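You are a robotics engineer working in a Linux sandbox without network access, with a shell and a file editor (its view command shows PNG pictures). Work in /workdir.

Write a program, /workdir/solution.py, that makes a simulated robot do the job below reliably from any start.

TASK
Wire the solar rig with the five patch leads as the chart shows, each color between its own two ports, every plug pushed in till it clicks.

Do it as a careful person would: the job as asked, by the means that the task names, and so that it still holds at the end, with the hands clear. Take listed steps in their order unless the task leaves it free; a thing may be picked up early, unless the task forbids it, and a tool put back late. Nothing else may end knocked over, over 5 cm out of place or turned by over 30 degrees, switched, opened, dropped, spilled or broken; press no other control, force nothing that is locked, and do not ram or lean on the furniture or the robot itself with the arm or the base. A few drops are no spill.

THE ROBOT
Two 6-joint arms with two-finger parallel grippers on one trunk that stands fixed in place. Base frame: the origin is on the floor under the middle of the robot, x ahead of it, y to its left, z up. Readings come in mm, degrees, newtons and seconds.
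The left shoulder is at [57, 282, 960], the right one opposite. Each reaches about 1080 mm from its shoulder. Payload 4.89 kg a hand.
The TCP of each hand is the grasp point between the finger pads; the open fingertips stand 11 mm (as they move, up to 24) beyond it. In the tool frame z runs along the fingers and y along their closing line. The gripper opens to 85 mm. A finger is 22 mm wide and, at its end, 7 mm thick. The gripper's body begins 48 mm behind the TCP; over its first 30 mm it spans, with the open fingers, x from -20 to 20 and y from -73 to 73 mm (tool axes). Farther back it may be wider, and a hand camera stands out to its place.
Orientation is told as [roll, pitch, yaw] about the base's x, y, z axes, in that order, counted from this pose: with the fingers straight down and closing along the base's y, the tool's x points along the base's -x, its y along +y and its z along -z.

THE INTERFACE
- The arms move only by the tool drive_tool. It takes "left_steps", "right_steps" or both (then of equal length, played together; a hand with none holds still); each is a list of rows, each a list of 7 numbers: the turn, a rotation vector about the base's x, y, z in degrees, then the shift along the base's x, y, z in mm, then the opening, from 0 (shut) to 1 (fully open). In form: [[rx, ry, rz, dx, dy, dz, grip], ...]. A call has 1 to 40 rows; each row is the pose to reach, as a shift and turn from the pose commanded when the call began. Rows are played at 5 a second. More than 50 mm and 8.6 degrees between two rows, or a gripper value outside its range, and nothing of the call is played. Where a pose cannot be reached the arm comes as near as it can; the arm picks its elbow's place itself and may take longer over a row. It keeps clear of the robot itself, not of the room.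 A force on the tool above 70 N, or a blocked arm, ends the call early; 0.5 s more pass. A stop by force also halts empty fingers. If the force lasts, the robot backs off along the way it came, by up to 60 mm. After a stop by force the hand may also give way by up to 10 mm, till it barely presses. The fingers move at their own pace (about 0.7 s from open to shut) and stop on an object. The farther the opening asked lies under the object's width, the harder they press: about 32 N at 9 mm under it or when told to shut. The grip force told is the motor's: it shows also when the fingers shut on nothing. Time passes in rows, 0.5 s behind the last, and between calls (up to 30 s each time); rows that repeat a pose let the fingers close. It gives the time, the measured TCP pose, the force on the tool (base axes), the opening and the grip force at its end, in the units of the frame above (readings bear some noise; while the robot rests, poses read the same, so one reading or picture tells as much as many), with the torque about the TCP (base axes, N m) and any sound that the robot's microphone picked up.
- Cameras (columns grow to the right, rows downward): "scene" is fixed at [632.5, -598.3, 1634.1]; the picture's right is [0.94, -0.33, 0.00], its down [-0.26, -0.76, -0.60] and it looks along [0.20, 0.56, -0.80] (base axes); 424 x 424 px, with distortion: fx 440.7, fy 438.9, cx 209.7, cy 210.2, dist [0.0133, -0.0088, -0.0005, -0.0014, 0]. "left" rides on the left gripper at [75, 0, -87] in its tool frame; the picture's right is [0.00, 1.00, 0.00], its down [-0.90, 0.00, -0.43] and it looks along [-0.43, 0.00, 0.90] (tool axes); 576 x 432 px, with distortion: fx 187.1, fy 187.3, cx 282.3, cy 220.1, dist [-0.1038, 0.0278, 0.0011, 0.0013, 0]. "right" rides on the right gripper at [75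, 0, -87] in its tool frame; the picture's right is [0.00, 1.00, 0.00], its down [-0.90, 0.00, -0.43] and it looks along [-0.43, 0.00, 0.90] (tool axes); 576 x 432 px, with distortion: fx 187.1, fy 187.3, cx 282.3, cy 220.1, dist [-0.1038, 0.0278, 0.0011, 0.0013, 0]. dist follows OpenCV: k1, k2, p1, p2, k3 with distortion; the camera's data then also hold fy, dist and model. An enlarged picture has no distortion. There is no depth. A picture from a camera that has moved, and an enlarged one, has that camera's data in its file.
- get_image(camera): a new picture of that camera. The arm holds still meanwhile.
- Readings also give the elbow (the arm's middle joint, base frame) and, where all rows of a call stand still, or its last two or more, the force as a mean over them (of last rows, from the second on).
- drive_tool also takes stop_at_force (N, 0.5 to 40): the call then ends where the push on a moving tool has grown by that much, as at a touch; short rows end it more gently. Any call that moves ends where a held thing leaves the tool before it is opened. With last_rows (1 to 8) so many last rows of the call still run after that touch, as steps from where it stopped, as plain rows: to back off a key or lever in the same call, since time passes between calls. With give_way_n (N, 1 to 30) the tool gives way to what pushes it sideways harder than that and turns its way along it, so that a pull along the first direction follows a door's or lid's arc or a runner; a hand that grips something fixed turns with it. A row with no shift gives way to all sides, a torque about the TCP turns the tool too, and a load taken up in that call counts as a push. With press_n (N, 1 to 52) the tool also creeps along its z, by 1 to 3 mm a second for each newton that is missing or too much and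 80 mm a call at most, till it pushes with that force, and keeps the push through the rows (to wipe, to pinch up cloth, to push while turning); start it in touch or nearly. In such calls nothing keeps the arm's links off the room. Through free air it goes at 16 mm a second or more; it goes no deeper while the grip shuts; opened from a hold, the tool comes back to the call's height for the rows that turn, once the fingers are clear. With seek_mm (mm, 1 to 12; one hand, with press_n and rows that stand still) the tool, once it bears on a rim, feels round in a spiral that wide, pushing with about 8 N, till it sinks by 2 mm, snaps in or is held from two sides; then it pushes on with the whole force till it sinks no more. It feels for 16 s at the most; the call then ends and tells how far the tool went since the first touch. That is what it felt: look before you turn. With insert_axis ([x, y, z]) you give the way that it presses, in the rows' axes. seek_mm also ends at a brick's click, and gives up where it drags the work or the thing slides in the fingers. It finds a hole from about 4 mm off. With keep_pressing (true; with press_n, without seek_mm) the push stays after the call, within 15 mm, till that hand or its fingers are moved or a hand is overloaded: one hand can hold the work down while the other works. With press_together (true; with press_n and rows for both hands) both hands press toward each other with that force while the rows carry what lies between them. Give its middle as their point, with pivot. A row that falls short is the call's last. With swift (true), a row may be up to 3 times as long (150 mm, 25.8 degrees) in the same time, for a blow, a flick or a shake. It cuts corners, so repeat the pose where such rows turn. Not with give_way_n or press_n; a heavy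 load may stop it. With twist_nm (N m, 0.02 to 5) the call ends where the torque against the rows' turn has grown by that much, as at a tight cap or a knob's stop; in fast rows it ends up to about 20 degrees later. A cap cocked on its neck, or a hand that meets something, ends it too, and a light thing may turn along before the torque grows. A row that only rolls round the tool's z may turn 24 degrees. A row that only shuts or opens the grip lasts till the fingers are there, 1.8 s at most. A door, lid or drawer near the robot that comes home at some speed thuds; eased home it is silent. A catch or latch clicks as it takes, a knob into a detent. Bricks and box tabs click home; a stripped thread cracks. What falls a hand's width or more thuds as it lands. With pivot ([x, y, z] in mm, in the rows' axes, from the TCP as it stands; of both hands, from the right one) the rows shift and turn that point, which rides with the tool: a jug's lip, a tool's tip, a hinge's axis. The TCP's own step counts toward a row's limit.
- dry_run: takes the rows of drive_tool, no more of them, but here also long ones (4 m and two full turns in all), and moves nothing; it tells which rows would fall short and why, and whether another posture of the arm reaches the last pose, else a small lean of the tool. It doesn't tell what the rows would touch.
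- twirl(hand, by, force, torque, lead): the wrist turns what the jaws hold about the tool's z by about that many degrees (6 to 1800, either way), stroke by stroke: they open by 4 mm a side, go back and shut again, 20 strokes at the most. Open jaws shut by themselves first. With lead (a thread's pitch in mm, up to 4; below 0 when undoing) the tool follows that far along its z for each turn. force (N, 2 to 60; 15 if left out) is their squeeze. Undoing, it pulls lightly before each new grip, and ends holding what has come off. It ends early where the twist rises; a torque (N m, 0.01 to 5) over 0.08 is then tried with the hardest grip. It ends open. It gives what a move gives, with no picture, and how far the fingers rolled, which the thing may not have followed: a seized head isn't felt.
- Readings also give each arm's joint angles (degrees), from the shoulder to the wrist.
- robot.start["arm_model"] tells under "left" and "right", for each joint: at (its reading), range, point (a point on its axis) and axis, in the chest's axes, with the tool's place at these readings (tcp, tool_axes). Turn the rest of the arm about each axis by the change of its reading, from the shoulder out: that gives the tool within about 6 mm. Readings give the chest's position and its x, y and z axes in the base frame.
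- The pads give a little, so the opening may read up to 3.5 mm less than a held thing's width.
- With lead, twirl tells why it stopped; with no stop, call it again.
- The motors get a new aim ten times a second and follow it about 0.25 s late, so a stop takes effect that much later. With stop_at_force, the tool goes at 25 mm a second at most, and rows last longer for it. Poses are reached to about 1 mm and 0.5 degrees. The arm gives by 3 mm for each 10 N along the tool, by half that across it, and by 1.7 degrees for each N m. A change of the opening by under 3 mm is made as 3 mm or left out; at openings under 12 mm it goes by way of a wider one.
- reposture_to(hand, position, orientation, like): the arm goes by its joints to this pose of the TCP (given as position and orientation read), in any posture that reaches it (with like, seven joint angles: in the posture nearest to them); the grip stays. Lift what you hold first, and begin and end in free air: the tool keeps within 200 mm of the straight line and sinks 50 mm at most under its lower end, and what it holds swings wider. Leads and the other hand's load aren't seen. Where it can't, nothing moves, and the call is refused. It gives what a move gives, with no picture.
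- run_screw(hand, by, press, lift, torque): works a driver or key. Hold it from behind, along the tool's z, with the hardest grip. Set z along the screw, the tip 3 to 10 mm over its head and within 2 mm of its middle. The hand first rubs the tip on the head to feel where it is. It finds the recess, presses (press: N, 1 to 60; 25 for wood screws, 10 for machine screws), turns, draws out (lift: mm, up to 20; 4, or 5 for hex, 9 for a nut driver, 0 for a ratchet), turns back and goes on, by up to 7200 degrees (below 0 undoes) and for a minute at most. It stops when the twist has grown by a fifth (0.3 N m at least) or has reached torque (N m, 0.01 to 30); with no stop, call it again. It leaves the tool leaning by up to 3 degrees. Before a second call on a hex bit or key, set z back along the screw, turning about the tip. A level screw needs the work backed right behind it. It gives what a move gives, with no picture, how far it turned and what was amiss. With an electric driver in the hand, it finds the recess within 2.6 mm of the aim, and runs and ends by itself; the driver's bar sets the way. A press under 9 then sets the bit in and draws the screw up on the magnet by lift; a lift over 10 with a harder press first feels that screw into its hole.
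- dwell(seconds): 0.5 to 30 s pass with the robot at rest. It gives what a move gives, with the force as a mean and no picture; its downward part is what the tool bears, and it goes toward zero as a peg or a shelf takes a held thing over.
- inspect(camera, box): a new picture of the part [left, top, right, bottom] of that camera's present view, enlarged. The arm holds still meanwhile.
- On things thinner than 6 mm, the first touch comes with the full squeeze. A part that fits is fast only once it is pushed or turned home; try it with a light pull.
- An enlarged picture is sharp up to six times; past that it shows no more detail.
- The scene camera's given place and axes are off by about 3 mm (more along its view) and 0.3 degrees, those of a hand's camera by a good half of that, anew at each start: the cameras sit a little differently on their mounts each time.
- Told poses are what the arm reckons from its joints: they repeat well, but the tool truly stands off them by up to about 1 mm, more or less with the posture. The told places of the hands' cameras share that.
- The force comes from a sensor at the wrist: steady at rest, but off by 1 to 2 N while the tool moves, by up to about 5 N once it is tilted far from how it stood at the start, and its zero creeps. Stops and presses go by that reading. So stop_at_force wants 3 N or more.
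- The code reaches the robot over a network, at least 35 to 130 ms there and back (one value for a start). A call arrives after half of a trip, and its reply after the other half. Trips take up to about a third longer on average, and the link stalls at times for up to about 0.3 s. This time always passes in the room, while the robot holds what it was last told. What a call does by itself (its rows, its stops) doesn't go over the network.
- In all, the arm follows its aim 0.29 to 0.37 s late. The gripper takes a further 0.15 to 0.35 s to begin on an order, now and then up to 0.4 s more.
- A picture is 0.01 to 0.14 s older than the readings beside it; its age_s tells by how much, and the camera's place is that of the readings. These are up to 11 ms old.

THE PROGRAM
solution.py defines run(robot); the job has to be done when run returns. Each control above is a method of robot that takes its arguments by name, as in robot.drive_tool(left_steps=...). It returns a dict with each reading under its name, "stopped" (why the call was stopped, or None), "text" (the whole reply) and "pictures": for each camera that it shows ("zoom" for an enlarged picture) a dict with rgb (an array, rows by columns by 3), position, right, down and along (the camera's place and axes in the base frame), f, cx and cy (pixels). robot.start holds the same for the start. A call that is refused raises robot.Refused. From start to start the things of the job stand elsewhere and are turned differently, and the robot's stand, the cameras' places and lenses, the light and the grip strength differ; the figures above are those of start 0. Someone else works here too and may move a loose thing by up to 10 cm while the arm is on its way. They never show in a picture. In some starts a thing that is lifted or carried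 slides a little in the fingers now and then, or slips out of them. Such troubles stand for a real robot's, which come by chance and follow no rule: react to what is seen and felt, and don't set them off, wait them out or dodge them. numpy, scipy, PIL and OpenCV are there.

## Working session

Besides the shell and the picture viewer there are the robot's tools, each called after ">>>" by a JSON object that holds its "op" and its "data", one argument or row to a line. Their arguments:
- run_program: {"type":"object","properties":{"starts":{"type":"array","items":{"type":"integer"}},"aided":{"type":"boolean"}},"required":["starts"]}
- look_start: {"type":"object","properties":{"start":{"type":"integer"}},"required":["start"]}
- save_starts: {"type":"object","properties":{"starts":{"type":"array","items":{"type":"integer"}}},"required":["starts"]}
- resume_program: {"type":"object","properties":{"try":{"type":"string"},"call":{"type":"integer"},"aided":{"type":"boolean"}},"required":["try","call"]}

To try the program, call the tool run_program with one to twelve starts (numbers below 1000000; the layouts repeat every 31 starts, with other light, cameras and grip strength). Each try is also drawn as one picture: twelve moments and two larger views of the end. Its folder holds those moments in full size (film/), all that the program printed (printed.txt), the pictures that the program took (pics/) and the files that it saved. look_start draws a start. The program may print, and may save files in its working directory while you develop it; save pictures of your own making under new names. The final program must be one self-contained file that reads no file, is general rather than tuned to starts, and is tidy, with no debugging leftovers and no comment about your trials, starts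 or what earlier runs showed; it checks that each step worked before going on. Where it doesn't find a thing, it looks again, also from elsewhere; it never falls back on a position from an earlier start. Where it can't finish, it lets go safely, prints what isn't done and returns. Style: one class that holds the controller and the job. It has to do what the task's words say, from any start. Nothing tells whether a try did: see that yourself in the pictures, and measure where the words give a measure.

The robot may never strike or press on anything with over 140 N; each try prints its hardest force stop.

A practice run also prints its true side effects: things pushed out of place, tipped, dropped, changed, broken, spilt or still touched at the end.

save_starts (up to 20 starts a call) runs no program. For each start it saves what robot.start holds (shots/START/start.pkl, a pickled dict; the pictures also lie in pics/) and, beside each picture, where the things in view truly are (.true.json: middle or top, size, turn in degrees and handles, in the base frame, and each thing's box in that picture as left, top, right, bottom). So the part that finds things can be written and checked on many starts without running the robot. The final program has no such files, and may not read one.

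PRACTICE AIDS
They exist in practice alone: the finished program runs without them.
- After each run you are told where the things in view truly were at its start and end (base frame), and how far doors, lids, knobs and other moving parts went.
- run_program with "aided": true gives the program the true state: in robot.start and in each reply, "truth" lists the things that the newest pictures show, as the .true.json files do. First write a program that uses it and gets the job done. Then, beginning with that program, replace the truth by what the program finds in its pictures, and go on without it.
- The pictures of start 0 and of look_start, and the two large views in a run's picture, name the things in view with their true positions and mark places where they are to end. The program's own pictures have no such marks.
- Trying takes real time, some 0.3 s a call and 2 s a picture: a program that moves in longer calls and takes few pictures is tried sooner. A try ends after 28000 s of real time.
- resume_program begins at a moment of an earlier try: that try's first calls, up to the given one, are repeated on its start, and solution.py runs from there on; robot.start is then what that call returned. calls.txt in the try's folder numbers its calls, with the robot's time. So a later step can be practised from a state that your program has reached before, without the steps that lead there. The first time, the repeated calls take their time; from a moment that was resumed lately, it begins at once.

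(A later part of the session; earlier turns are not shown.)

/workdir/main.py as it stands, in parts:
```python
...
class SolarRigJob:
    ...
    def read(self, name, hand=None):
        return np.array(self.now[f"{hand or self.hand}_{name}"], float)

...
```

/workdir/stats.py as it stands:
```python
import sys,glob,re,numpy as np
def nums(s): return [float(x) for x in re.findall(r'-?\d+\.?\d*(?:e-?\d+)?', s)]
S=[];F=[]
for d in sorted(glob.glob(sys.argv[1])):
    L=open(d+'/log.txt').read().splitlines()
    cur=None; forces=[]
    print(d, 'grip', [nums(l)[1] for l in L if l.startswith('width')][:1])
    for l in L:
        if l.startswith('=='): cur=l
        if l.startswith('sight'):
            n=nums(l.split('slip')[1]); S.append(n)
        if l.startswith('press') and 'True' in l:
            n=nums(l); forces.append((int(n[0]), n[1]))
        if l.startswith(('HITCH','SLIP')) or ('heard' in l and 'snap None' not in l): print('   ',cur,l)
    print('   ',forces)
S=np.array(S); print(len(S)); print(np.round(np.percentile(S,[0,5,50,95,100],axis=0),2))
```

>>> {"op": "run_program", "data": {
  "starts": [8,9,10,11,12,13,14,15,16,17,18,19]
}}

```text
start 8: the program ran to its end; ended at 429 s after 325 calls; force stops 0; side effects: none; picture: runs/011_start8/film.png
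truly, at the start (base frame, mm): yellow patch lead middle [609.0, 244.0, 743.0]; yellow patch plug middle [730.0, 264.0, 746.0], turned -108.0 degrees; yellow patch plug middle [694.0, 156.0, 746.0], turned -108.0 degrees; red patch lead middle [626.0, 39.0, 744.0]; red patch plug middle [736.0, 95.0, 746.0], turned -92.0 degrees; red patch plug middle [734.0, -20.0, 746.0], turned -90.0 degrees; purple patch lead middle [683.0, -44.0, 743.0]; purple patch plug middle [769.0, 43.0, 746.0], turned -73.0 degrees; purple patch plug middle [803.0, -66.0, 746.0], turned -73.0 degrees; blue patch lead middle [639.0, -194.0, 743.0]; blue patch plug middle [736.0, -116.0, 746.0], turned -78.0 degrees; blue patch plug middle [759.0, -228.0, 746.0], turned -78.0 degrees; green patch lead middle [740.0, -382.0, 743.0]; green patch plug middle [840.0, -310.0, 745.0], turned -82.0 degrees; green patch plug middle [855.0, -423.0, 745.0], turned -82.0 degrees; black jack insert middle [652.0, 480.0, 758.0], turned -78.0 degrees
truly, at the end (base frame, mm): yellow patch lead middle [688.0, 231.0, 758.0]; yellow patch plug middle [765.0, 348.0, 776.0], turned -78.0 degrees; yellow patch plug middle [805.0, 152.0, 776.0], turned -79.0 degrees; red patch lead middle [698.0, 154.0, 758.0]; red patch plug middle [786.0, 245.0, 776.0], turned -78.0 degrees; red patch plug middle [815.0, 103.0, 776.0], turned -78.0 degrees; purple patch lead middle [731.0, -16.0, 760.0]; purple patch plug middle [825.0, 54.0, 776.0], turned -78.0 degrees; purple patch plug middle [845.0, -44.0, 777.0], turned -78.0 degrees; blue patch lead middle [767.0, -183.0, 758.0]; blue patch plug middle [857.0, -92.0, 776.0], turned -79.0 degrees; blue patch plug middle [886.0, -234.0, 776.0], turned -78.0 degrees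; green patch lead middle [788.0, -259.0, 761.0]; green patch plug middle [865.0, -142.0, 776.0], turned -77.0 degrees; green patch plug middle [906.0, -338.0, 776.0], turned -79.0 degrees; brass panel nut middle [522.0, 543.0, 765.0], turned -78.0 degrees
missing set()

start 9: the program ran to its end; ended at 402 s after 311 calls; force stops 0; side effects: none; picture: runs/011_start9/film.png
truly, at the start (base frame, mm): yellow patch lead middle [572.0, 309.0, 743.0]; yellow patch plug middle [681.0, 364.0, 746.0], turned -91.0 degrees; yellow patch plug middle [680.0, 250.0, 746.0], turned -91.0 degrees; red patch lead middle [624.0, 148.0, 743.0]; red patch plug middle [734.0, 201.0, 746.0], turned -92.0 degrees; red patch plug middle [731.0, 88.0, 746.0], turned -92.0 degrees; purple patch lead middle [683.0, -50.0, 743.0]; purple patch plug middle [769.0, 37.0, 746.0], turned -73.0 degrees; purple patch plug middle [803.0, -72.0, 746.0], turned -73.0 degrees; blue patch lead middle [667.0, -216.0, 743.0]; blue patch plug middle [744.0, -119.0, 746.0], turned -66.0 degrees; blue patch plug middle [791.0, -223.0, 746.0], turned -66.0 degrees; green patch lead middle [670.0, -403.0, 742.0]; green patch plug middle [731.0, -297.0, 745.0], turned -58.0 degrees; green patch plug middle [792.0, -393.0, 745.0], turned -58.0 degrees; brass panel nut middle [534.0, 484.0, 765.0], turned -78.0 degrees
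truly, at the end (base frame, mm): yellow patch lead middle [688.0, 230.0, 760.0]; yellow patch plug middle [765.0, 348.0, 776.0], turned -78.0 degrees; yellow patch plug middle [805.0, 152.0, 776.0], turned -78.0 degrees; red patch lead middle [699.0, 151.0, 758.0]; red patch plug middle [786.0, 245.0, 776.0], turned -78.0 degrees; red patch plug middle [815.0, 103.0, 776.0], turned -78.0 degrees; purple patch lead middle [731.0, -16.0, 759.0]; purple patch plug middle [825.0, 54.0, 777.0], turned -78.0 degrees; purple patch plug middle [846.0, -44.0, 776.0], turned -78.0 degrees; blue patch lead middle [767.0, -184.0, 758.0]; blue patch plug middle [857.0, -93.0, 776.0], turned -78.0 degrees; blue patch plug middle [885.0, -235.0, 776.0], turned -79.0 degrees; green patch lead middle [788.0, -259.0, 760.0]; green patch plug middle [865.0, -142.0, 775.0], turned -78.0 degrees; green patch plug middle [906.0, -338.0, 776.0], turned -79.0 degrees; brass panel nut middle [522.0, 543.0, 765.0], turned -78.0 degrees
missing set()

start 10: the program ran to its end; ended at 415 s after 313 calls; force stops 0; side effects: none; picture: runs/011_start10/film.png
truly, at the start (base frame, mm): yellow patch lead middle [584.0, 254.0, 744.0]; yellow patch plug middle [696.0, 303.0, 746.0], turned -94.0 degrees; yellow patch plug middle [688.0, 189.0, 746.0], turned -94.0 degrees; red patch lead middle [643.0, 178.0, 743.0]; red patch plug middle [749.0, 241.0, 746.0], turned -87.0 degrees; red patch plug middle [754.0, 127.0, 746.0], turned -87.0 degrees; purple patch lead middle [728.0, 1.0, 743.0]; purple patch plug middle [828.0, 72.0, 746.0], turned -83.0 degrees; purple patch plug middle [842.0, -41.0, 746.0], turned -83.0 degrees; blue patch lead middle [678.0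, -116.0, 743.0]; blue patch plug middle [726.0, -2.0, 747.0], turned -50.0 degrees; blue patch plug middle [800.0, -89.0, 746.0], turned -50.0 degrees; green patch lead middle [694.0, -321.0, 742.0]; green patch plug middle [790.0, -245.0, 745.0], turned -79.0 degrees; green patch plug middle [811.0, -357.0, 745.0], turned -79.0 degrees; black jack insert middle [687.0, 515.0, 758.0], turned -78.0 degrees
truly, at the end (base frame, mm): yellow patch lead middle [723.0, 265.0, 760.0]; yellow patch plug middle [800.0, 383.0, 776.0], turned -78.0 degrees; yellow patch plug middle [841.0, 187.0, 776.0], turned -78.0 degrees; red patch lead middle [734.0, 188.0, 758.0]; red patch plug middle [822.0, 280.0, 776.0], turned -78.0 degrees; red patch plug middle [851.0, 138.0, 776.0], turned -78.0 degrees; purple patch lead middle [766.0, 19.0, 759.0]; purple patch plug middle [861.0, 89.0, 776.0], turned -78.0 degrees; purple patch plug middle [879.0, -9.0, 777.0], turned -78.0 degrees; blue patch lead middle [803.0, -150.0, 758.0]; blue patch plug middle [893.0, -57.0, 776.0], turned -79.0 degrees; blue patch plug middle [921.0, -199.0, 776.0], turned -79.0 degrees; green patch lead middle [824.0, -225.0, 758.0]; green patch plug middle [901.0, -107.0, 776.0], turned -78.0 degrees; green patch plug middle [941.0, -303.0, 776.0], turned -78.0 degrees; brass panel nut middle [558.0, 578.0, 765.0], turned -78.0 degrees
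missing set()

start 11: the program ran to its end; ended at 442 s after 359 calls; force stops 0; side effects: none; picture: runs/011_start11/film.png
truly, at the start (base frame, mm): yellow patch lead middle [595.0, 151.0, 743.0]; yellow patch plug middle [656.0, 257.0, 746.0], turned -57.0 degrees; yellow patch plug middle [717.0, 161.0, 746.0], turned -57.0 degrees; red patch lead middle [629.0, 4.0, 744.0]; red patch plug middle [719.0, 84.0, 746.0], turned -75.0 degrees; red patch plug middle [748.0, -26.0, 746.0], turned -78.0 degrees; purple patch lead middle [678.0, -91.0, 744.0]; purple patch plug middle [724.0, 23.0, 746.0], turned -51.0 degrees; purple patch plug middle [792.0, -62.0, 746.0], turned -46.0 degrees; blue patch lead middle [714.0, -184.0, 744.0]; blue patch plug middle [809.0, -105.0, 747.0], turned -78.0 degrees; blue patch plug middle [834.0, -217.0, 746.0], turned -78.0 degrees; green patch lead middle [684.0, -271.0, 744.0]; green patch plug middle [761.0, -175.0, 745.0], turned -66.0 degrees; green patch plug middle [804.0, -281.0, 745.0], turned -66.0 degrees; brass panel nut middle [534.0, 484.0, 765.0], turned -78.0 degrees
truly, at the end (base frame, mm): yellow patch lead middle [689.0, 230.0, 758.0]; yellow patch plug middle [765.0, 348.0, 776.0], turned -78.0 degrees; yellow patch plug middle [805.0, 152.0, 776.0], turned -79.0 degrees; red patch lead middle [698.0, 154.0, 758.0]; red patch plug middle [786.0, 245.0, 776.0], turned -78.0 degrees; red patch plug middle [815.0, 103.0, 776.0], turned -78.0 degrees; purple patch lead middle [734.0, -28.0, 757.0]; purple patch plug middle [825.0, 54.0, 776.0], turned -78.0 degrees; purple patch plug middle [845.0, -44.0, 775.0], turned -79.0 degrees; blue patch lead middle [761.0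, -159.0, 755.0]; blue patch plug middle [837.0, -56.0, 750.0], turned -78.0 degrees; blue patch plug middle [886.0, -235.0, 776.0], turned -79.0 degrees; green patch lead middle [789.0, -260.0, 758.0]; green patch plug middle [865.0, -142.0, 776.0], turned -78.0 degrees; green patch plug middle [906.0, -338.0, 776.0], turned -78.0 degrees; brass panel nut middle [522.0, 543.0, 765.0], turned -78.0 degrees
HITCH ROUTER LAN something is in the way of the fingers at the blue plug
HITCH ROUTER LAN something is in the way of the fingers at the blue plug
HITCH ROUTER LAN something is in the way of the fingers at the blue plug
HITCH ROUTER LAN something is in the way of the fingers at the blue plug
HITCH ROUTER LAN something is in the way of the fingers at the blue plug
HITCH ROUTER LAN something is in the way of the fingers at the blue plug
HITCH ROUTER LAN something is in the way of the fingers at the blue plug
missing {'ROUTER LAN'}

start 12: the program ran to its end; ended at 374 s after 304 calls; force stops 0; side effects: none; picture: runs/011_start12/film.png
truly, at the start (base frame, mm): yellow patch lead middle [595.0, 350.0, 743.0]; yellow patch plug middle [681.0, 437.0, 746.0], turned -73.0 degrees; yellow patch plug middle [715.0, 328.0, 746.0], turned -73.0 degrees; red patch lead middle [653.0, 194.0, 743.0]; red patch plug middle [739.0, 281.0, 746.0], turned -72.0 degrees; red patch plug middle [773.0, 172.0, 746.0], turned -72.0 degrees; purple patch lead middle [672.0, 25.0, 743.0]; purple patch plug middle [742.0, 125.0, 746.0], turned -63.0 degrees; purple patch plug middle [795.0, 24.0, 746.0], turned -63.0 degrees; blue patch lead middle [716.0, -122.0, 743.0]; blue patch plug middle [811.0, -43.0, 746.0], turned -78.0 degrees; blue patch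 plug middle [836.0, -154.0, 746.0], turned -77.0 degrees; green patch lead middle [674.0, -215.0, 744.0]; green patch plug middle [757.0, -124.0, 746.0], turned -70.0 degrees; green patch plug middle [795.0, -232.0, 745.0], turned -70.0 degrees; brass panel nut middle [534.0, 555.0, 765.0], turned -78.0 degrees
truly, at the end (base frame, mm): yellow patch lead middle [687.0, 301.0, 761.0]; yellow patch plug middle [765.0, 418.0, 777.0], turned -78.0 degrees; yellow patch plug middle [804.0, 222.0, 776.0], turned -78.0 degrees; red patch lead middle [699.0, 222.0, 759.0]; red patch plug middle [785.0, 316.0, 777.0], turned -78.0 degrees; red patch plug middle [815.0, 174.0, 776.0], turned -78.0 degrees; purple patch lead middle [731.0, 55.0, 759.0]; purple patch plug middle [826.0, 125.0, 776.0], turned -78.0 degrees; purple patch plug middle [845.0, 27.0, 777.0], turned -78.0 degrees; blue patch lead middle [767.0, -112.0, 758.0]; blue patch plug middle [857.0, -22.0, 776.0], turned -79.0 degrees; blue patch plug middle [886.0, -164.0, 776.0], turned -78.0 degrees; green patch lead middle [788.0, -190.0, 760.0]; green patch plug middle [865.0, -71.0, 776.0], turned -77.0 degrees; green patch plug middle [906.0, -267.0, 776.0], turned -79.0 degrees; brass panel nut middle [534.0, 555.0, 765.0], turned -78.0 degrees
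missing set()

start 13: the program ran to its end; ended at 398 s after 299 calls; force stops 0; side effects: none; picture: runs/011_start13/film.png
truly, at the start (base frame, mm): yellow patch lead middle [546.0, 311.0, 743.0]; yellow patch plug middle [665.0, 337.0, 746.0], turned -105.0 degrees; yellow patch plug middle [635.0, 227.0, 746.0], turned -105.0 degrees; red patch lead middle [627.0, 89.0, 743.0]; red patch plug middle [701.0, 186.0, 746.0], turned -65.0 degrees; red patch plug middle [749.0, 82.0, 746.0], turned -65.0 degrees; purple patch lead middle [703.0, -74.0, 744.0]; purple patch plug middle [790.0, 12.0, 746.0], turned -73.0 degrees; purple patch plug middle [823.0, -97.0, 746.0], turned -73.0 degrees; blue patch lead middle [648.0, -147.0, 743.0]; blue patch plug middle [714.0, -42.0, 746.0], turned -59.0 degrees; blue patch plug middle [772.0, -140.0, 746.0], turned -59.0 degrees; green patch lead middle [715.0, -411.0, 743.0]; green patch plug middle [779.0, -307.0, 745.0], turned -60.0 degrees; green patch plug middle [837.0, -405.0, 745.0], turned -60.0 degrees; black jack insert middle [652.0, 480.0, 758.0], turned -78.0 degrees
truly, at the end (base frame, mm): yellow patch lead middle [688.0, 230.0, 760.0]; yellow patch plug middle [765.0, 348.0, 776.0], turned -78.0 degrees; yellow patch plug middle [805.0, 152.0, 776.0], turned -78.0 degrees; red patch lead middle [699.0, 151.0, 758.0]; red patch plug middle [786.0, 245.0, 776.0], turned -78.0 degrees; red patch plug middle [815.0, 103.0, 776.0], turned -79.0 degrees; purple patch lead middle [746.0, -45.0, 761.0]; purple patch plug middle [825.0, 54.0, 776.0], turned -78.0 degrees; purple patch plug middle [845.0, -44.0, 776.0], turned -78.0 degrees; blue patch lead middle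 [767.0, -179.0, 757.0]; blue patch plug middle [857.0, -92.0, 776.0], turned -78.0 degrees; blue patch plug middle [886.0, -235.0, 776.0], turned -79.0 degrees; green patch lead middle [788.0, -259.0, 760.0]; green patch plug middle [865.0, -142.0, 776.0], turned -78.0 degrees; green patch plug middle [906.0, -338.0, 776.0], turned -79.0 degrees; brass panel nut middle [522.0, 543.0, 765.0], turned -78.0 degrees
missing set()

start 14: the program ran to its end; ended at 378 s after 302 calls; force stops 0; side effects: none; picture: runs/011_start14/film.png
truly, at the start (base frame, mm): yellow patch lead middle [648.0, 281.0, 743.0]; yellow patch plug middle [753.0, 343.0, 746.0], turned -87.0 degrees; yellow patch plug middle [759.0, 230.0, 746.0], turned -87.0 degrees; red patch lead middle [654.0, 73.0, 743.0]; red patch plug middle [743.0, 158.0, 746.0], turned -74.0 degrees; red patch plug middle [774.0, 48.0, 746.0], turned -74.0 degrees; purple patch lead middle [722.0, -90.0, 743.0]; purple patch plug middle [808.0, -3.0, 746.0], turned -73.0 degrees; purple patch plug middle [842.0, -111.0, 746.0], turned -72.0 degrees; blue patch lead middle [639.0, -168.0, 741.0]; blue patch plug middle [719.0, -77.0, 747.0], turned -68.0 degrees; blue patch plug middle [764.0, -181.0, 746.0], turned -69.0 degrees; green patch lead middle [738.0, -458.0, 743.0]; green patch plug middle [772.0, -341.0, 745.0], turned -44.0 degrees; green patch plug middle [854.0, -420.0, 745.0], turned -44.0 degrees; black jack insert middle [687.0, 444.0, 758.0], turned -78.0 degrees
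truly, at the end (base frame, mm): yellow patch lead middle [723.0, 195.0, 760.0]; yellow patch plug middle [800.0, 312.0, 776.0], turned -78.0 degrees; yellow patch plug middle [841.0, 117.0, 776.0], turned -79.0 degrees; red patch lead middle [734.0, 116.0, 758.0]; red patch plug middle [822.0, 210.0, 776.0], turned -78.0 degrees; red patch plug middle [851.0, 68.0, 776.0], turned -78.0 degrees; purple patch lead middle [766.0, -52.0, 759.0]; purple patch plug middle [861.0, 19.0, 776.0], turned -79.0 degrees; purple patch plug middle [881.0, -79.0, 776.0], turned -78.0 degrees; blue patch lead middle [803.0, -221.0, 758.0]; blue patch plug middle [893.0, -128.0, 776.0], turned -78.0 degrees; blue patch plug middle [922.0, -270.0, 776.0], turned -79.0 degrees; green patch lead middle [824.0, -295.0, 760.0]; green patch plug middle [901.0, -177.0, 776.0], turned -78.0 degrees; green patch plug middle [941.0, -373.0, 776.0], turned -78.0 degrees; brass panel nut middle [558.0, 508.0, 765.0], turned -78.0 degrees
missing set()

start 15: the program ran to its end; ended at 429 s after 327 calls; force stops 1, the hardest at 78 N; side effects: none; picture: runs/011_start15/film.png
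truly, at the start (base frame, mm): yellow patch lead middle [675.0, 430.0, 743.0]; yellow patch plug middle [792.0, 467.0, 746.0], turned -101.0 degrees; yellow patch plug middle [770.0, 355.0, 746.0], turned -101.0 degrees; red patch lead middle [674.0, 187.0, 743.0]; red patch plug middle [780.0, 248.0, 746.0], turned -88.0 degrees; red patch plug middle [784.0, 134.0, 746.0], turned -88.0 degrees; purple patch lead middle [718.0, 9.0, 743.0]; purple patch plug middle [812.0, 87.0, 746.0], turned -78.0 degrees; purple patch plug middle [835.0, -25.0, 746.0], turned -78.0 degrees; blue patch lead middle [722.0, -170.0, 743.0]; blue patch plug middle [810.0, -82.0, 746.0], turned -72.0 degrees; blue patch plug middle [844.0, -191.0, 746.0], turned -72.0 degrees; green patch lead middle [771.0, -340.0, 743.0]; green patch plug middle [854.0, -251.0, 745.0], turned -71.0 degrees; green patch plug middle [892.0, -358.0, 745.0], turned -71.0 degrees; black jack insert middle [687.0, 515.0, 758.0], turned -78.0 degrees
truly, at the end (base frame, mm): yellow patch lead middle [696.0, 403.0, 751.0]; yellow patch plug middle [804.0, 436.0, 746.0], turned -98.0 degrees; yellow patch plug middle [800.0, 383.0, 776.0], turned -79.0 degrees; red patch lead middle [733.0, 189.0, 759.0]; red patch plug middle [822.0, 280.0, 776.0], turned -78.0 degrees; red patch plug middle [850.0, 138.0, 777.0], turned -78.0 degrees; purple patch lead middle [766.0, 20.0, 759.0]; purple patch plug middle [861.0, 89.0, 776.0], turned -79.0 degrees; purple patch plug middle [881.0, -9.0, 776.0], turned -78.0 degrees; blue patch lead middle [803.0, -148.0, 758.0]; blue patch plug middle [893.0, -57.0, 776.0], turned -78.0 degrees; blue patch plug middle [922.0, -199.0, 776.0], turned -78.0 degrees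; green patch lead middle [823.0, -224.0, 761.0]; green patch plug middle [901.0, -107.0, 776.0], turned -78.0 degrees; green patch plug middle [941.0, -303.0, 776.0], turned -79.0 degrees; brass panel nut middle [558.0, 578.0, 765.0], turned -78.0 degrees
HITCH REGULATOR PANEL the left hand fell short: stopped in row 6 (left hand): the force on the tool passed its limit at 78 N (the readings are from after the stop); the commanded pose is now the measured one
HITCH REGULATOR PANEL the yellow plug is not where it was seen
HITCH REGULATOR PANEL the yellow plug is not where it was seen
missing {'REGULATOR PANEL'}

start 16: the program ran to its end; ended at 398 s after 302 calls; force stops 0; side effects: none; picture: runs/011_start16/film.png
truly, at the start (base frame, mm): yellow patch lead middle [641.0, 168.0, 743.0]; yellow patch plug middle [690.0, 278.0, 746.0], turned -53.0 degrees; yellow patch plug middle [768.0, 184.0, 746.0], turned -61.0 degrees; red patch lead middle [595.0, 139.0, 744.0]; red patch plug middle [719.0, 203.0, 746.0], turned -84.0 degrees; red patch plug middle [683.0, 57.0, 746.0], turned -97.0 degrees; purple patch lead middle [659.0, -15.0, 743.0]; purple patch plug middle [757.0, 59.0, 746.0], turned -79.0 degrees; purple patch plug middle [775.0, -54.0, 746.0], turned -81.0 degrees; blue patch lead middle [705.0, -179.0, 744.0]; blue patch plug middle [811.0, -105.0, 746.0], turned -78.0 degrees; blue patch plug middle [816.0, -221.0, 746.0], turned -80.0 degrees; green patch lead middle [743.0, -279.0, 743.0]; green patch plug middle [865.0, -272.0, 745.0], turned -114.0 degrees; green patch plug middle [818.0, -375.0, 745.0], turned -115.0 degrees; brass panel nut middle [534.0, 484.0, 765.0], turned -78.0 degrees
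truly, at the end (base frame, mm): yellow patch lead middle [689.0, 230.0, 759.0]; yellow patch plug middle [765.0, 348.0, 776.0], turned -78.0 degrees; yellow patch plug middle [805.0, 152.0, 777.0], turned -79.0 degrees; red patch lead middle [698.0, 154.0, 758.0]; red patch plug middle [786.0, 245.0, 776.0], turned -78.0 degrees; red patch plug middle [815.0, 103.0, 776.0], turned -78.0 degrees; purple patch lead middle [731.0, -18.0, 759.0]; purple patch plug middle [825.0, 54.0, 776.0], turned -78.0 degrees; purple patch plug middle [846.0, -44.0, 776.0], turned -78.0 degrees; blue patch lead middle [767.0, -184.0, 758.0]; blue patch plug middle [857.0, -93.0, 776.0], turned -78.0 degrees; blue patch plug middle [886.0, -235.0, 776.0], turned -79.0 degrees; green patch lead middle [788.0, -259.0, 760.0]; green patch plug middle [865.0, -142.0, 775.0], turned -78.0 degrees; green patch plug middle [906.0, -338.0, 776.0], turned -79.0 degrees; brass panel nut middle [522.0, 543.0, 765.0], turned -78.0 degrees
missing set()

start 17: the program ran to its end; ended at 393 s after 303 calls; force stops 0; side effects: none; picture: runs/011_start17/film.png
truly, at the start (base frame, mm): yellow patch lead middle [564.0, 362.0, 743.0]; yellow patch plug middle [672.0, 420.0, 746.0], turned -90.0 degrees; yellow patch plug middle [673.0, 306.0, 746.0], turned -90.0 degrees; red patch lead middle [637.0, 199.0, 743.0]; red patch plug middle [733.0, 274.0, 746.0], turned -80.0 degrees; red patch plug middle [753.0, 162.0, 746.0], turned -80.0 degrees; purple patch lead middle [683.0, 44.0, 743.0]; purple patch plug middle [777.0, 122.0, 746.0], turned -78.0 degrees; purple patch plug middle [800.0, 10.0, 746.0], turned -78.0 degrees; blue patch lead middle [677.0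, -65.0, 744.0]; blue patch plug middle [744.0, 41.0, 747.0], turned -61.0 degrees; blue patch plug middle [800.0, -61.0, 746.0], turned -61.0 degrees; green patch lead middle [664.0, -269.0, 742.0]; green patch plug middle [769.0, -205.0, 745.0], turned -86.0 degrees; green patch plug middle [776.0, -319.0, 745.0], turned -86.0 degrees; black jack insert middle [652.0, 550.0, 758.0], turned -78.0 degrees
truly, at the end (base frame, mm): yellow patch lead middle [688.0, 300.0, 761.0]; yellow patch plug middle [765.0, 418.0, 776.0], turned -78.0 degrees; yellow patch plug middle [805.0, 223.0, 777.0], turned -79.0 degrees; red patch lead middle [698.0, 227.0, 757.0]; red patch plug middle [786.0, 316.0, 776.0], turned -78.0 degrees; red patch plug middle [815.0, 174.0, 776.0], turned -78.0 degrees; purple patch lead middle [731.0, 56.0, 759.0]; purple patch plug middle [825.0, 125.0, 776.0], turned -78.0 degrees; purple patch plug middle [845.0, 27.0, 777.0], turned -78.0 degrees; blue patch lead middle [767.0, -113.0, 758.0]; blue patch plug middle [857.0, -22.0, 776.0], turned -78.0 degrees; blue patch plug middle [886.0, -164.0, 776.0], turned -78.0 degrees; green patch lead middle [789.0, -189.0, 758.0]; green patch plug middle [865.0, -71.0, 776.0], turned -78.0 degrees; green patch plug middle [906.0, -267.0, 776.0], turned -79.0 degrees; brass panel nut middle [534.0, 555.0, 765.0], turned -78.0 degrees
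missing set()

start 18: the program ran to its end; ended at 471 s after 354 calls; force stops 0; side effects: none; picture: runs/011_start18/film.png
truly, at the start (base frame, mm): yellow patch lead middle [593.0, 406.0, 743.0]; yellow patch plug middle [713.0, 429.0, 746.0], turned -107.0 degrees; yellow patch plug middle [680.0, 320.0, 746.0], turned -107.0 degrees; red patch lead middle [654.0, 200.0, 744.0]; red patch plug middle [737.0, 290.0, 746.0], turned -70.0 degrees; red patch plug middle [775.0, 183.0, 746.0], turned -70.0 degrees; purple patch lead middle [619.0, 126.0, 743.0]; purple patch plug middle [716.0, 201.0, 746.0], turned -80.0 degrees; purple patch plug middle [735.0, 88.0, 746.0], turned -80.0 degrees; blue patch lead middle [719.0, -125.0, 743.0]; blue patch plug middle [813.0, -44.0, 746.0], turned -76.0 degrees; blue patch plug middle [840.0, -154.0, 746.0], turned -76.0 degrees; green patch lead middle [706.0, -314.0, 743.0]; green patch plug middle [789.0, -224.0, 745.0], turned -71.0 degrees; green patch plug middle [827.0, -332.0, 745.0], turned -71.0 degrees
truly, at the end (base frame, mm): yellow patch lead middle [688.0, 301.0, 759.0]; yellow patch plug middle [765.0, 419.0, 776.0], turned -78.0 degrees; yellow patch plug middle [804.0, 222.0, 777.0], turned -78.0 degrees; red patch lead middle [708.0, 202.0, 761.0]; red patch plug middle [786.0, 316.0, 777.0], turned -78.0 degrees; red patch plug middle [815.0, 174.0, 776.0], turned -78.0 degrees; purple patch lead middle [730.0, 72.0, 759.0]; purple patch plug middle [825.0, 125.0, 777.0], turned -79.0 degrees; purple patch plug middle [846.0, 27.0, 776.0], turned -79.0 degrees; blue patch lead middle [767.0, -114.0, 758.0]; blue patch plug middle [857.0, -22.0, 776.0],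 turned -78.0 degrees; blue patch plug middle [886.0, -164.0, 776.0], turned -79.0 degrees; green patch lead middle [788.0, -190.0, 760.0]; green patch plug middle [865.0, -72.0, 776.0], turned -77.0 degrees; green patch plug middle [906.0, -267.0, 776.0], turned -79.0 degrees; brass panel nut middle [534.0, 555.0, 765.0], turned -78.0 degrees
HITCH CAMERA LAN the plug did not go into CAMERA LAN
missing set()

start 19: the program ran to its end; ended at 380 s after 299 calls; force stops 0; side effects: none; picture: runs/011_start19/film.png
truly, at the start (base frame, mm): yellow patch lead middle [655.0, 345.0, 743.0]; yellow patch plug middle [756.0, 414.0, 746.0], turned -83.0 degrees; yellow patch plug middle [769.0, 301.0, 746.0], turned -83.0 degrees; red patch lead middle [679.0, 200.0, 743.0]; red patch plug middle [796.0, 236.0, 746.0], turned -101.0 degrees; red patch plug middle [775.0, 124.0, 746.0], turned -101.0 degrees; purple patch lead middle [718.0, 9.0, 743.0]; purple patch plug middle [812.0, 87.0, 746.0], turned -78.0 degrees; purple patch plug middle [835.0, -25.0, 746.0], turned -78.0 degrees; blue patch lead middle [663.0, -42.0, 744.0]; blue patch plug middle [765.0, 29.0, 746.0], turned -83.0 degrees; blue patch plug middle [779.0, -85.0, 746.0], turned -83.0 degrees; green patch lead middle [726.0, -274.0, 743.0]; green patch plug middle [842.0, -235.0, 745.0], turned -99.0 degrees; green patch plug middle [824.0, -347.0, 745.0], turned -99.0 degrees; sleeve pack middle [911.0, -482.0, 750.0], turned -81.0 degrees
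truly, at the end (base frame, mm): yellow patch lead middle [723.0, 265.0, 760.0]; yellow patch plug middle [801.0, 383.0, 776.0], turned -78.0 degrees; yellow patch plug middle [841.0, 187.0, 776.0], turned -79.0 degrees; red patch lead middle [733.0, 191.0, 757.0]; red patch plug middle [822.0, 280.0, 776.0], turned -78.0 degrees; red patch plug middle [851.0, 138.0, 776.0], turned -78.0 degrees; purple patch lead middle [767.0, 17.0, 758.0]; purple patch plug middle [861.0, 89.0, 776.0], turned -78.0 degrees; purple patch plug middle [881.0, -9.0, 776.0], turned -78.0 degrees; blue patch lead middle [803.0, -150.0, 757.0]; blue patch plug middle [893.0, -57.0, 776.0], turned -78.0 degrees; blue patch plug middle [922.0, -199.0, 776.0], turned -79.0 degrees; green patch lead middle [824.0, -224.0, 758.0]; green patch plug middle [901.0, -107.0, 776.0], turned -78.0 degrees; green patch plug middle [941.0, -303.0, 776.0], turned -78.0 degrees; brass panel nut middle [558.0, 578.0, 765.0], turned -78.0 degrees
missing set()
```

```bash
cd /workdir; python3 stats.py 'runs/011_*' | cut -c1-200 | grep -v "something is in"; for s in 11 15 18; do echo; echo start $s; grep -v "spot\|snap None" runs/011_start$s/log.txt | grep -m2 -B12 -A1 HITCH | cut -c1-150; done
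```

```text
runs/011_start10 grip [36.6]
    [(19, 10.31), (26, 10.19), (19, 10.17), (19, 10.84), (19, 9.79), (19, 9.63), (19, 9.63), (26, 13.32), (19, 13.68)]
runs/011_start11 grip [41.1]
    == REGULATOR PANEL left 134.1 SLIP
    [(19, 10.04), (26, 9.75), (26, 9.45), (19, 9.92), (19, 9.77), (19, 9.86), (19, 11.86), (19, 10.35), (19, 13.88)]
runs/011_start12 grip [46.8]
    [(26, 10.81), (19, 10.36), (19, 10.68), (19, 9.75), (26, 10.53), (19, 13.13), (26, 9.36), (19, 9.61), (19, 13.25)]
runs/011_start13 grip [46.9]
    [(26, 10.75), (19, 10.49), (26, 10.46), (19, 10.37), (19, 10.41), (19, 13.74), (33, 9.3), (26, 9.94), (26, 10.85), (19, 12.83)]
runs/011_start14 grip [34.7]
    == ROUTER LAN right 315.5 SLIP
    == ROUTER USB right 344.8 SLIP
    [(26, 10.53), (19, 10.34), (26, 10.62), (19, 10.4), (19, 10.27), (19, 9.88), (26, 10.75), (19, 13.46), (19, 13.93), (26, 9.33)]
runs/011_start15 grip [37.9]
    == REGULATOR PANEL left 228.3    heard/stopped 244.9 None stopped in row 6 (left hand): the force on the tool passed its limit at 78 N (the readings are from after the stop); the commanded pose is
    == REGULATOR PANEL left 228.3 HITCH 244.9 the left hand fell short: stopped in row 6 (left hand): the force on the tool passed its limit at 78 N (the readings are from after the stop); the command
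    == REGULATOR PANEL left 335.5 HITCH 340.2 the yellow plug is not where it was seen
    == REGULATOR PANEL left 416.0 HITCH 419.9 the yellow plug is not where it was seen
    [(26, 10.12), (19, 10.04), (19, 10.91), (26, 10.51), (33, 13.81), (40, 9.94), (19, 13.25), (26, 9.33)]
runs/011_start16 grip [36.3]
    [(19, 10.4), (19, 10.23), (26, 10.2), (19, 10.53), (19, 12.86), (19, 8.74), (19, 13.03), (19, 8.52), (26, 10.41), (26, 10.89)]
runs/011_start17 grip [43.6]
    [(26, 10.21), (26, 9.74), (19, 10.41), (19, 10.58), (19, 9.89), (19, 8.74), (26, 10.91), (19, 13.99), (26, 9.45), (19, 12.8)]
runs/011_start18 grip [53.7]
    == CAMERA LAN right 319.8 HITCH 388.3 the plug did not go into CAMERA LAN
    [(19, 10.96), (19, 10.88), (26, 10.77), (19, 10.81), (26, 10.35), (26, 10.57), (19, 14.01), (19, 9.91), (40, 14.4), (26, 9.8)]
runs/011_start19 grip [39.4]
    [(26, 10.31), (19, 10.29), (19, 10.69), (26, 10.43), (19, 10.82), (26, 10.69), (26, 9.62), (19, 9.24), (19, 13.24), (19, 12.65)]
runs/011_start8 grip [40.3]
    [(19, 10.83), (19, 10.49), (19, 10.28), (19, 10.69), (26, 10.39), (26, 10.08), (33, 13.58), (26, 9.12), (19, 13.14), (26, 9.15)]
runs/011_start9 grip [46.3]
    == BATTERY DC left 163.6 SLIP
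    [(19, 10.27), (26, 10.49), (26, 11.21), (26, 10.31), (19, 10.07), (26, 9.88), (19, 13.31), (40, 9.42), (19, 12.23), (26, 9.19)]
123
[[-0.71 -1.05 -0.98 -0.1  -4.   -0.3   0.67]
 [-0.21 -0.51 -0.57 -0.09 -1.09 -0.2   0.8 ]
 [ 0.56 -0.04  0.01  0.   -0.4   0.    0.92]
 [ 1.33  0.41  0.55  0.    0.2   0.2   0.98]
 [ 1.98  0.51  0.97  0.1   0.9   0.5   1.  ]]

start 11
press 19 True 9.86 [-0.   0.4] [-21.    2.2   3. ] 12.8
== ROUTER USB right 264.6
close 0 [ 761.7 -173.5  747.1] [ 0.1  0.1 19.1] 1.0
touch True [ 0.1  0.  -2.9]
low [ 761.5 -173.5  748.8] [ 0.6  2.2 19.2] 0.99
width 17.2 40.9
ref [ 0.8 -0.3 -0.7] [ 0.  -1.2 -0.2] 0.94 held [-1.6  0.  18.7] [ 0.  14.2  0. ]
sight [ 0.  -0.1  0.2] slip 0.44 -0.13 -0.47 [ 0.  -0.1  0.1] 0.94
press 19 True 11.86 [0.  0.2] [-17.7  -5.    3.9] 16.8
== ROUTER LAN right 296.6
close 0 [837.  -56.8 749.7] [4.5 1.4 9.7] 0.66
touch True [ 0.3  0.2 35.4]
HITCH 303.9 something is in the way of the fingers at the blue plug
== ROUTER LAN right 308.1
close 0 [836.4 -56.7 749.6] [2.9 1.7 9.4] 0.66
touch True [ 0.1 -0.4 33.5]
HITCH 315.9 something is in the way of the fingers at the blue plug
== LOGGER USB right 320.5

start 15
width 12.7 37.6
ref [ 0.7 -0.5 -0.6] [ 0.  -0.5  0.1] 0.92 held [-1.4 -0.  20. ] [ 0.  12.6  0. ]
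sight [ 0.  -0.3 -0.2] slip 0.61 -0.43 -0.01 [ 0.  -0.4  0. ] 0.92
press 19 False 6.47 [-0.3  0.8] [-18.7  -1.6   3.5] 12.7
press 26 True 10.51 [-0.2  0.9] [-26.1  -1.1   3.4] 12.7
== REGULATOR PANEL left 228.3
close 0 [793.3 467.7 745.2] [  0.2   0.1 -10.9] 1.0
touch True [ 0.1 -0.1  0. ]
low [793.1 467.7 746.1] [ -0.1  -8.  -11. ] 0.62
width 12.7 37.3
ref [ 0.4 -0.1  0.5] [0.  6.8 0.2] 0.82 held [-1.5  0.  21.2] [0. 4. 0.]
   heard/stopped 244.9 None stopped in row 6 (left hand): the force on the tool passed its limit at 78 N (the readings are from after the stop); the c
HITCH 244.9 the left hand fell short: stopped in row 6 (left hand): the force on the tool passed its limit at 78 N (the readings are from after the st
== ROUTER LAN right 256.9
--
close 0 [ 854.7 -250.6  746.1] [-0.6 -0.2 19.1] 0.98
touch True [ 0.1  0.5 -1.8]
low [ 854.6 -250.6  746.6] [-0.  -6.6 19.2] 0.62
width 16.7 37.3
ref [ 1.   0.6 -0.3] [-0.1  5.9 -0.1] 0.95 held [-1.1  0.  21.4] [0.  5.4 0. ]
sight [ 0.   0.5 -0.1] slip 0.28 -0.13 -0.14 [ 0.  -0.5 -0.1] 0.96
press 19 False 5.17 [0.  1.6] [-18.7  -4.1   4.8] 16.7
press 26 False 7.41 [-0.   1.4] [-23.4  -7.4   4.3] 16.7
press 33 False 7.66 [-0.1  1.3] [-34.6  -9.3   7. ] 16.7
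press 40 True 9.94 [0.1 0.5] [-38.  -11.3   4.6] 16.7
== REGULATOR PANEL left 335.5
close 0 [793.6 382.7 747.5] [-5.9  0.7 12.9] 0.42
HITCH 340.2 the yellow plug is not where it was seen
== CAMERA LAN right 349.0

start 18
press 33 False 9.18 [0.1 0.5] [-33.2  -7.6   6.1] 14.8
press 40 False 9.47 [0.2 0.6] [-38.5  -9.6   7.4] 14.8
sight [0.  0.6 0.6] slip 0.2 -0.4 0.05 [-0.  -0.9  0.3] 0.96
press 19 False 9.08 [-0.1 -0. ] [-18.4  -4.3   0.8] 14.8
press 26 False 9.97 [-0.1  0.1] [-22.1  -4.    0.9] 14.8
press 33 False 10.17 [-0.   0.1] [-34.5  -7.4   2.2] 14.8
press 40 False 10.52 [ 0.  -0.1] [-38.8  -9.3   3.9] 14.8
sight [0.  0.5 0.7] slip 0.42 -0.39 -0.06 [-0.1 -1.3  0.3] 0.98
press 19 False 9.94 [ 0.2 -0.3] [-16.4  -5.5   1.7] 14.8
press 26 False 10.79 [ 0.2 -0.3] [-25.5  -7.3   3.7] 14.8
press 33 False 10.92 [ 0.1 -0.5] [-33.2  -8.7   4.5] 14.8
press 40 False 11.37 [ 0.1 -0.6] [-38.4  -9.9   4.9] 14.8
HITCH 388.3 the plug did not go into CAMERA LAN
== CAMERA LAN right 398.5
```

```bash
cd /workdir && grep -v "spot" runs/011_start10/log.txt | grep -A12 "== ROUTER POWER" | cut -c1-150; echo; for s in 12 15; do grep -v "spot" runs/011_start$s/log.txt | grep -A1 "press.*False" | grep -B1 -A0 heard | head -0; done; python3 - <<'EOF'
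import glob
for d in sorted(glob.glob('runs/011_*')):
    L=[l for l in open(d+'/log.txt').read().splitlines() if 'spot' not in l]
    for i,l in enumerate(L):
        if 'heard' in l and i+1<len(L) and not L[i+1].startswith('press'): print(d, L[i-2:i+1])
EOF
head -22 runs/011_start15/log.txt | cut -c1-170;  grep -v "spot" runs/011_start18/log.txt | grep -A11 "== CAMERA" | cut -c1-150
```

```text
== ROUTER POWER right 275.7
close 0 [842.1 -40.2 746.9] [-0.1 -0.8  8.7] 1.0
touch True [ 0.3 -0.6 -0.7]
low [841.9 -40.2 748. ] [ 0.1 -5.5  8.8] 0.74
width 12.9 36.3
ref [0.8 1.2 0.1] [-0.   4.  -0.2] 0.82 held [-1.2 -0.  21. ] [0.  7.1 0. ]
sight [-0.   0.3  0. ] slip 0.93 -0.49 -0.02 [-0.   0.2  0.1] 0.86
press 19 False 5.28 [-0.1  1.4] [-16.3  -6.2   3.5] 12.9
press 26 False 5.98 [-0.   1.5] [-23.1  -8.7   5. ] 12.9
press 33 False 6.89 [-0.   1.5] [-29.8  -9.9   5. ] 12.9
press 40 False 9.45 [0. 1.] [-37.  -11.7   6.7] 12.9
   heard/stopped 311.4 snap None
== ROUTER USB right 317.8

runs/011_start10 ['press 33 False 6.89 [-0.   1.5] [-29.8  -9.9   5. ] 12.9', 'press 40 False 9.45 [0. 1.] [-37.  -11.7   6.7] 12.9', '   heard/stopped 311.4 snap None']
runs/011_start12 ['press 33 False 9.12 [-0.3  0.5] [-31.4  -5.7   6.8] 12.8', 'press 40 False 9.21 [-0.2  0.5] [-40.4  -6.4   9.2] 12.8', '   heard/stopped 215.4 snap None']
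runs/011_start15 ['press 33 False 9.77 [-0.  -0.1] [-32.3  -0.7   5.2] 12.7', 'press 40 False 9.91 [-0.1 -0.4] [-38.1  -1.1   6.3] 12.7', '   heard/stopped 189.5 snap None']
runs/011_start15 ['width 12.7 37.3', 'ref [ 0.4 -0.1  0.5] [0.  6.8 0.2] 0.82 held [-1.5  0.  21.2] [0. 4. 0.]', '   heard/stopped 244.9 None stopped in row 6 (left hand): the force on the tool passed its limit at 78 N (the readings are from after the stop); the commanded pose is now the measured one']
rig left [892.  48. 776.] 11.0 0.95
calib left 20 [-7.9 -3.4  0.4  0.5 -0.3  0.3  0.   0.  -0.1 -0. ] [884.9  43.2 776.4] 11.52 [0.3 0.7 1.1]
rig right [892.  45. 776.] 11.0 0.95
calib right 20 [-7.7  0.1  1.6  0.6  1.4  0.8  1.  -0.   0.1 -0.1] [884.4  43.6 777.6] 11.61 [0.3 1.2 1.3]
   spot yellow [(0.81, [770.0, 354.0], -12)]
   spot red [(0.81, [784.0, 134.0], 6), (0.81, [780.0, 247.0], 0)]
   spot purple [(0.83, [812.0, 86.0], 12), (0.83, [835.0, -25.0], 12)]
   spot blue [(0.84, [844.0, -191.0], 18), (0.83, [808.0, -82.0], 18)]
   spot green [(0.83, [855.0, -250.0], 18), (0.82, [892.0, -358.0], 18)]
== SOLAR OUT left 63.1
   spot yellow [(0.9, [771.0, 355.0], -12)]
close 0 [771.4 355.  745.4] [  0.4  -0.4 -11. ] 1.0
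touch True [ 0.  -0.2 -0. ]
low [771.1 355.  746.7] [ -0.8  -1.  -11.2] 0.85
width 12.7 37.9
ref [-0.3 -0.1  0.5] [ 0.   0.6 -0. ] 0.85 held [-1.2 -0.  20.7] [ 0.  11.5  0. ]
sight [-0.  -0.2  0.2] slip 0.08 0.02 -0.29 [-0.  -0.2  0. ] 0.92
press 19 False 5.6 [-0.   0.1] [-18.8  -4.2   2.8] 12.7
   heard/stopped 90.4 snap None
press 26 True 10.12 [-0.1  0.1] [-27.5  -5.    3.7] 12.7
   spot yellow []
   spot red [(0.81, [786.0, 133.0], 0), (0.81, [781.0, 248.0], 0)]
== CAMERA LAN right 319.8
close 0 [ 840.5 -155.3  746.5] [-0.3 -1.5 13.5] 1.0
touch True [ 0.1 -0.5 -1.5]
low [ 840.4 -155.3  746.9] [ 0.1 -4.2 13.6] 0.62
width 14.8 54.0
ref [-1.   0.5  1.8] [-0.1  4.7 -0.4] 0.98 held [-1.3 -0.  20.4] [0.  9.5 0. ]
sight [0.  0.4 0.4] slip 0.79 -0.35 0.11 [-0.   0.1  0.2] 0.98
press 19 False 8.22 [0.1 0.8] [-19.7  -4.4   4.2] 14.8
press 26 False 8.96 [0.1 0.6] [-28.2  -6.    5.1] 14.8
press 33 False 9.18 [0.1 0.5] [-33.2  -7.6   6.1] 14.8
press 40 False 9.47 [0.2 0.6] [-38.5  -9.6   7.4] 14.8
sight [0.  0.6 0.6] slip 0.2 -0.4 0.05 [-0.  -0.9  0.3] 0.96
--
== CAMERA LAN right 398.5
close 0 [ 822.6 -177.8  747.2] [-0.2 -1.2  3.6] 1.0
touch True [ 0.1 -0.4 -2. ]
low [ 822.6 -177.7  747.2] [ 0.9 -2.2  3.8] 0.66
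width 14.8 53.6
ref [-1.2  0.7  1.2] [-0.1  2.6 -0.2] 0.96 held [-1.3 -0.  20.1] [ 0.  11.2  0. ]
sight [ 0.   0.5 -0.1] slip 0.91 -0.04 -0.18 [-0.1 -0.1  0. ] 0.97
press 19 False 10.53 [0.  0.7] [-15.2  -2.6   3.5] 14.8
press 26 False 11.65 [0.2 0.6] [-29.   -6.7   5.4] 14.8
press 33 False 11.81 [0.1 0.6] [-32.1  -6.5   6.5] 14.8
   heard/stopped 429.2 snap None
press 40 True 14.4 [ 0.2 -0.1] [-39.2 -10.2   5.7] 14.8
```

View /workdir/runs/011_start15/film.png

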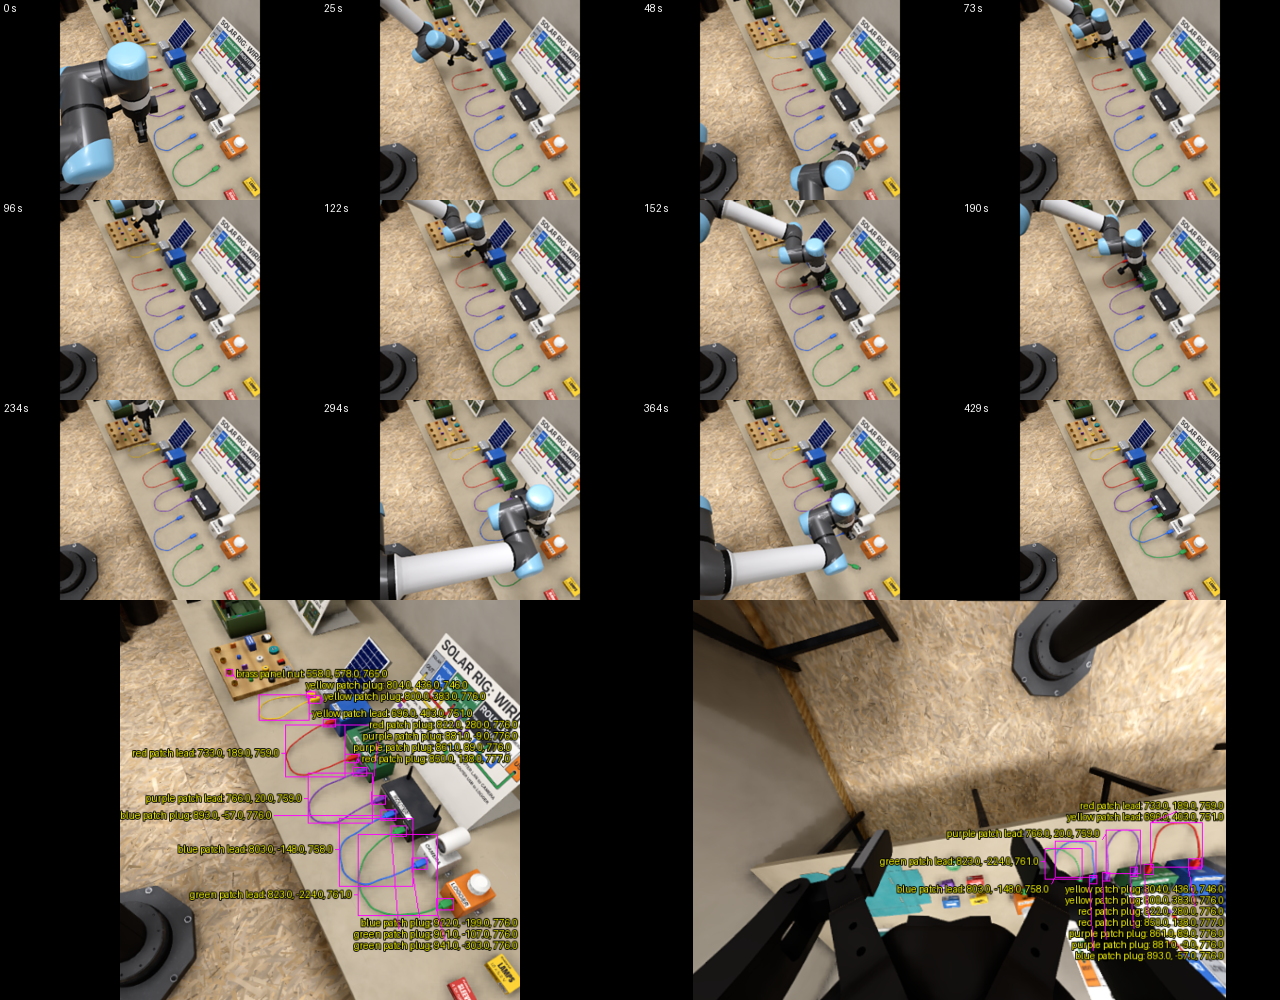

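```bash
cd /workdir && ls runs/011_start10/pics | head -100 | tr '\n' ' '; cat mont.py | head -30; cat runs/011_start10/pics/$(ls runs/011_start10/pics | grep json | sed -n 25p)
```

```text
000_left.json 000_left.png 000_right.json 000_right.png 000_scene.json 000_scene.png 009_left.json 009_left.png 011_zoom.json 011_zoom.png 013_zoom.json 013_zoom.png 017_zoom.json 017_zoom.png 019_zoom.json 019_zoom.png 022_zoom.json 022_zoom.png 024_zoom.json 024_zoom.png 028_zoom.json 028_zoom.png 030_left.json 030_left.png 034_right.json 034_right.png 037_zoom.json 037_zoom.png 039_zoom.json 039_zoom.png 043_zoom.json 043_zoom.png 045_zoom.json 045_zoom.png 047_zoom.json 047_zoom.png 050_zoom.json 050_zoom.png 053_zoom.json 053_zoom.png 056_right.json 056_right.png 058_zoom.json 058_zoom.png 059_zoom.json 059_zoom.png 065_zoom.json 065_zoom.png 072_zoom.json 072_zoom.png 074_zoom.json 074_zoom.png 079_zoom.json 079_zoom.png 093_zoom.json 093_zoom.png 094_zoom.json 094_zoom.png 099_zoom.json 099_zoom.png 105_zoom.json 105_zoom.png 107_zoom.json 107_zoom.png 112_zoom.json 112_zoom.png 123_zoom.json 123_zoom.png 124_zoom.json 124_zoom.png 128_zoom.json 128_zoom.png 134_zoom.json 134_zoom.png 136_zoom.json 136_zoom.png 141_zoom.json 141_zoom.png 153_zoom.json 153_zoom.png 154_zoom.json 154_zoom.png 159_zoom.json 159_zoom.png 165_zoom.json 165_zoom.png 167_zoom.json 167_zoom.png 171_zoom.json 171_zoom.png 183_zoom.json 183_zoom.png 184_zoom.json 184_zoom.png 188_zoom.json 188_zoom.png 194_zoom.json 194_zoom.png 196_zoom.json 196_zoom.png import sys, pickle, numpy as np, cv2
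def load(s):
    return pickle.load(open(f'shots/{s}/start.pkl','rb'))
if __name__=='__main__':
    for k in range(0,31,6):
        ims=[]
        for s in range(k,k+6):
            if s>30: ims.append(np.zeros((636,636,3),np.uint8)); continue
            d=load(s)
            pics=d['pictures'] if 'pictures' in d else d
            im=cv2.resize(pics['scene']['rgb'],None,fx=1.5,fy=1.5,interpolation=cv2.INTER_CUBIC)
            cv2.putText(im,str(s),(5,25),0,1,(255,255,0),2)
            ims.append(im)
        m=np.vstack([np.hstack(ims[:3]),np.hstack(ims[3:])])
        cv2.imwrite(f'v/m{k}.png',m[...,::-1])
{"position": [599.8, 309.3, 837.5], "right": [0.0688, 0.9976, -0.0022], "down": [0.7955, -0.0535, 0.6036], "along": [0.6021, -0.0433, -0.7973], "f": 916.3, "cx": 287.3, "cy": 85.0, "age_s": 0.045}
```

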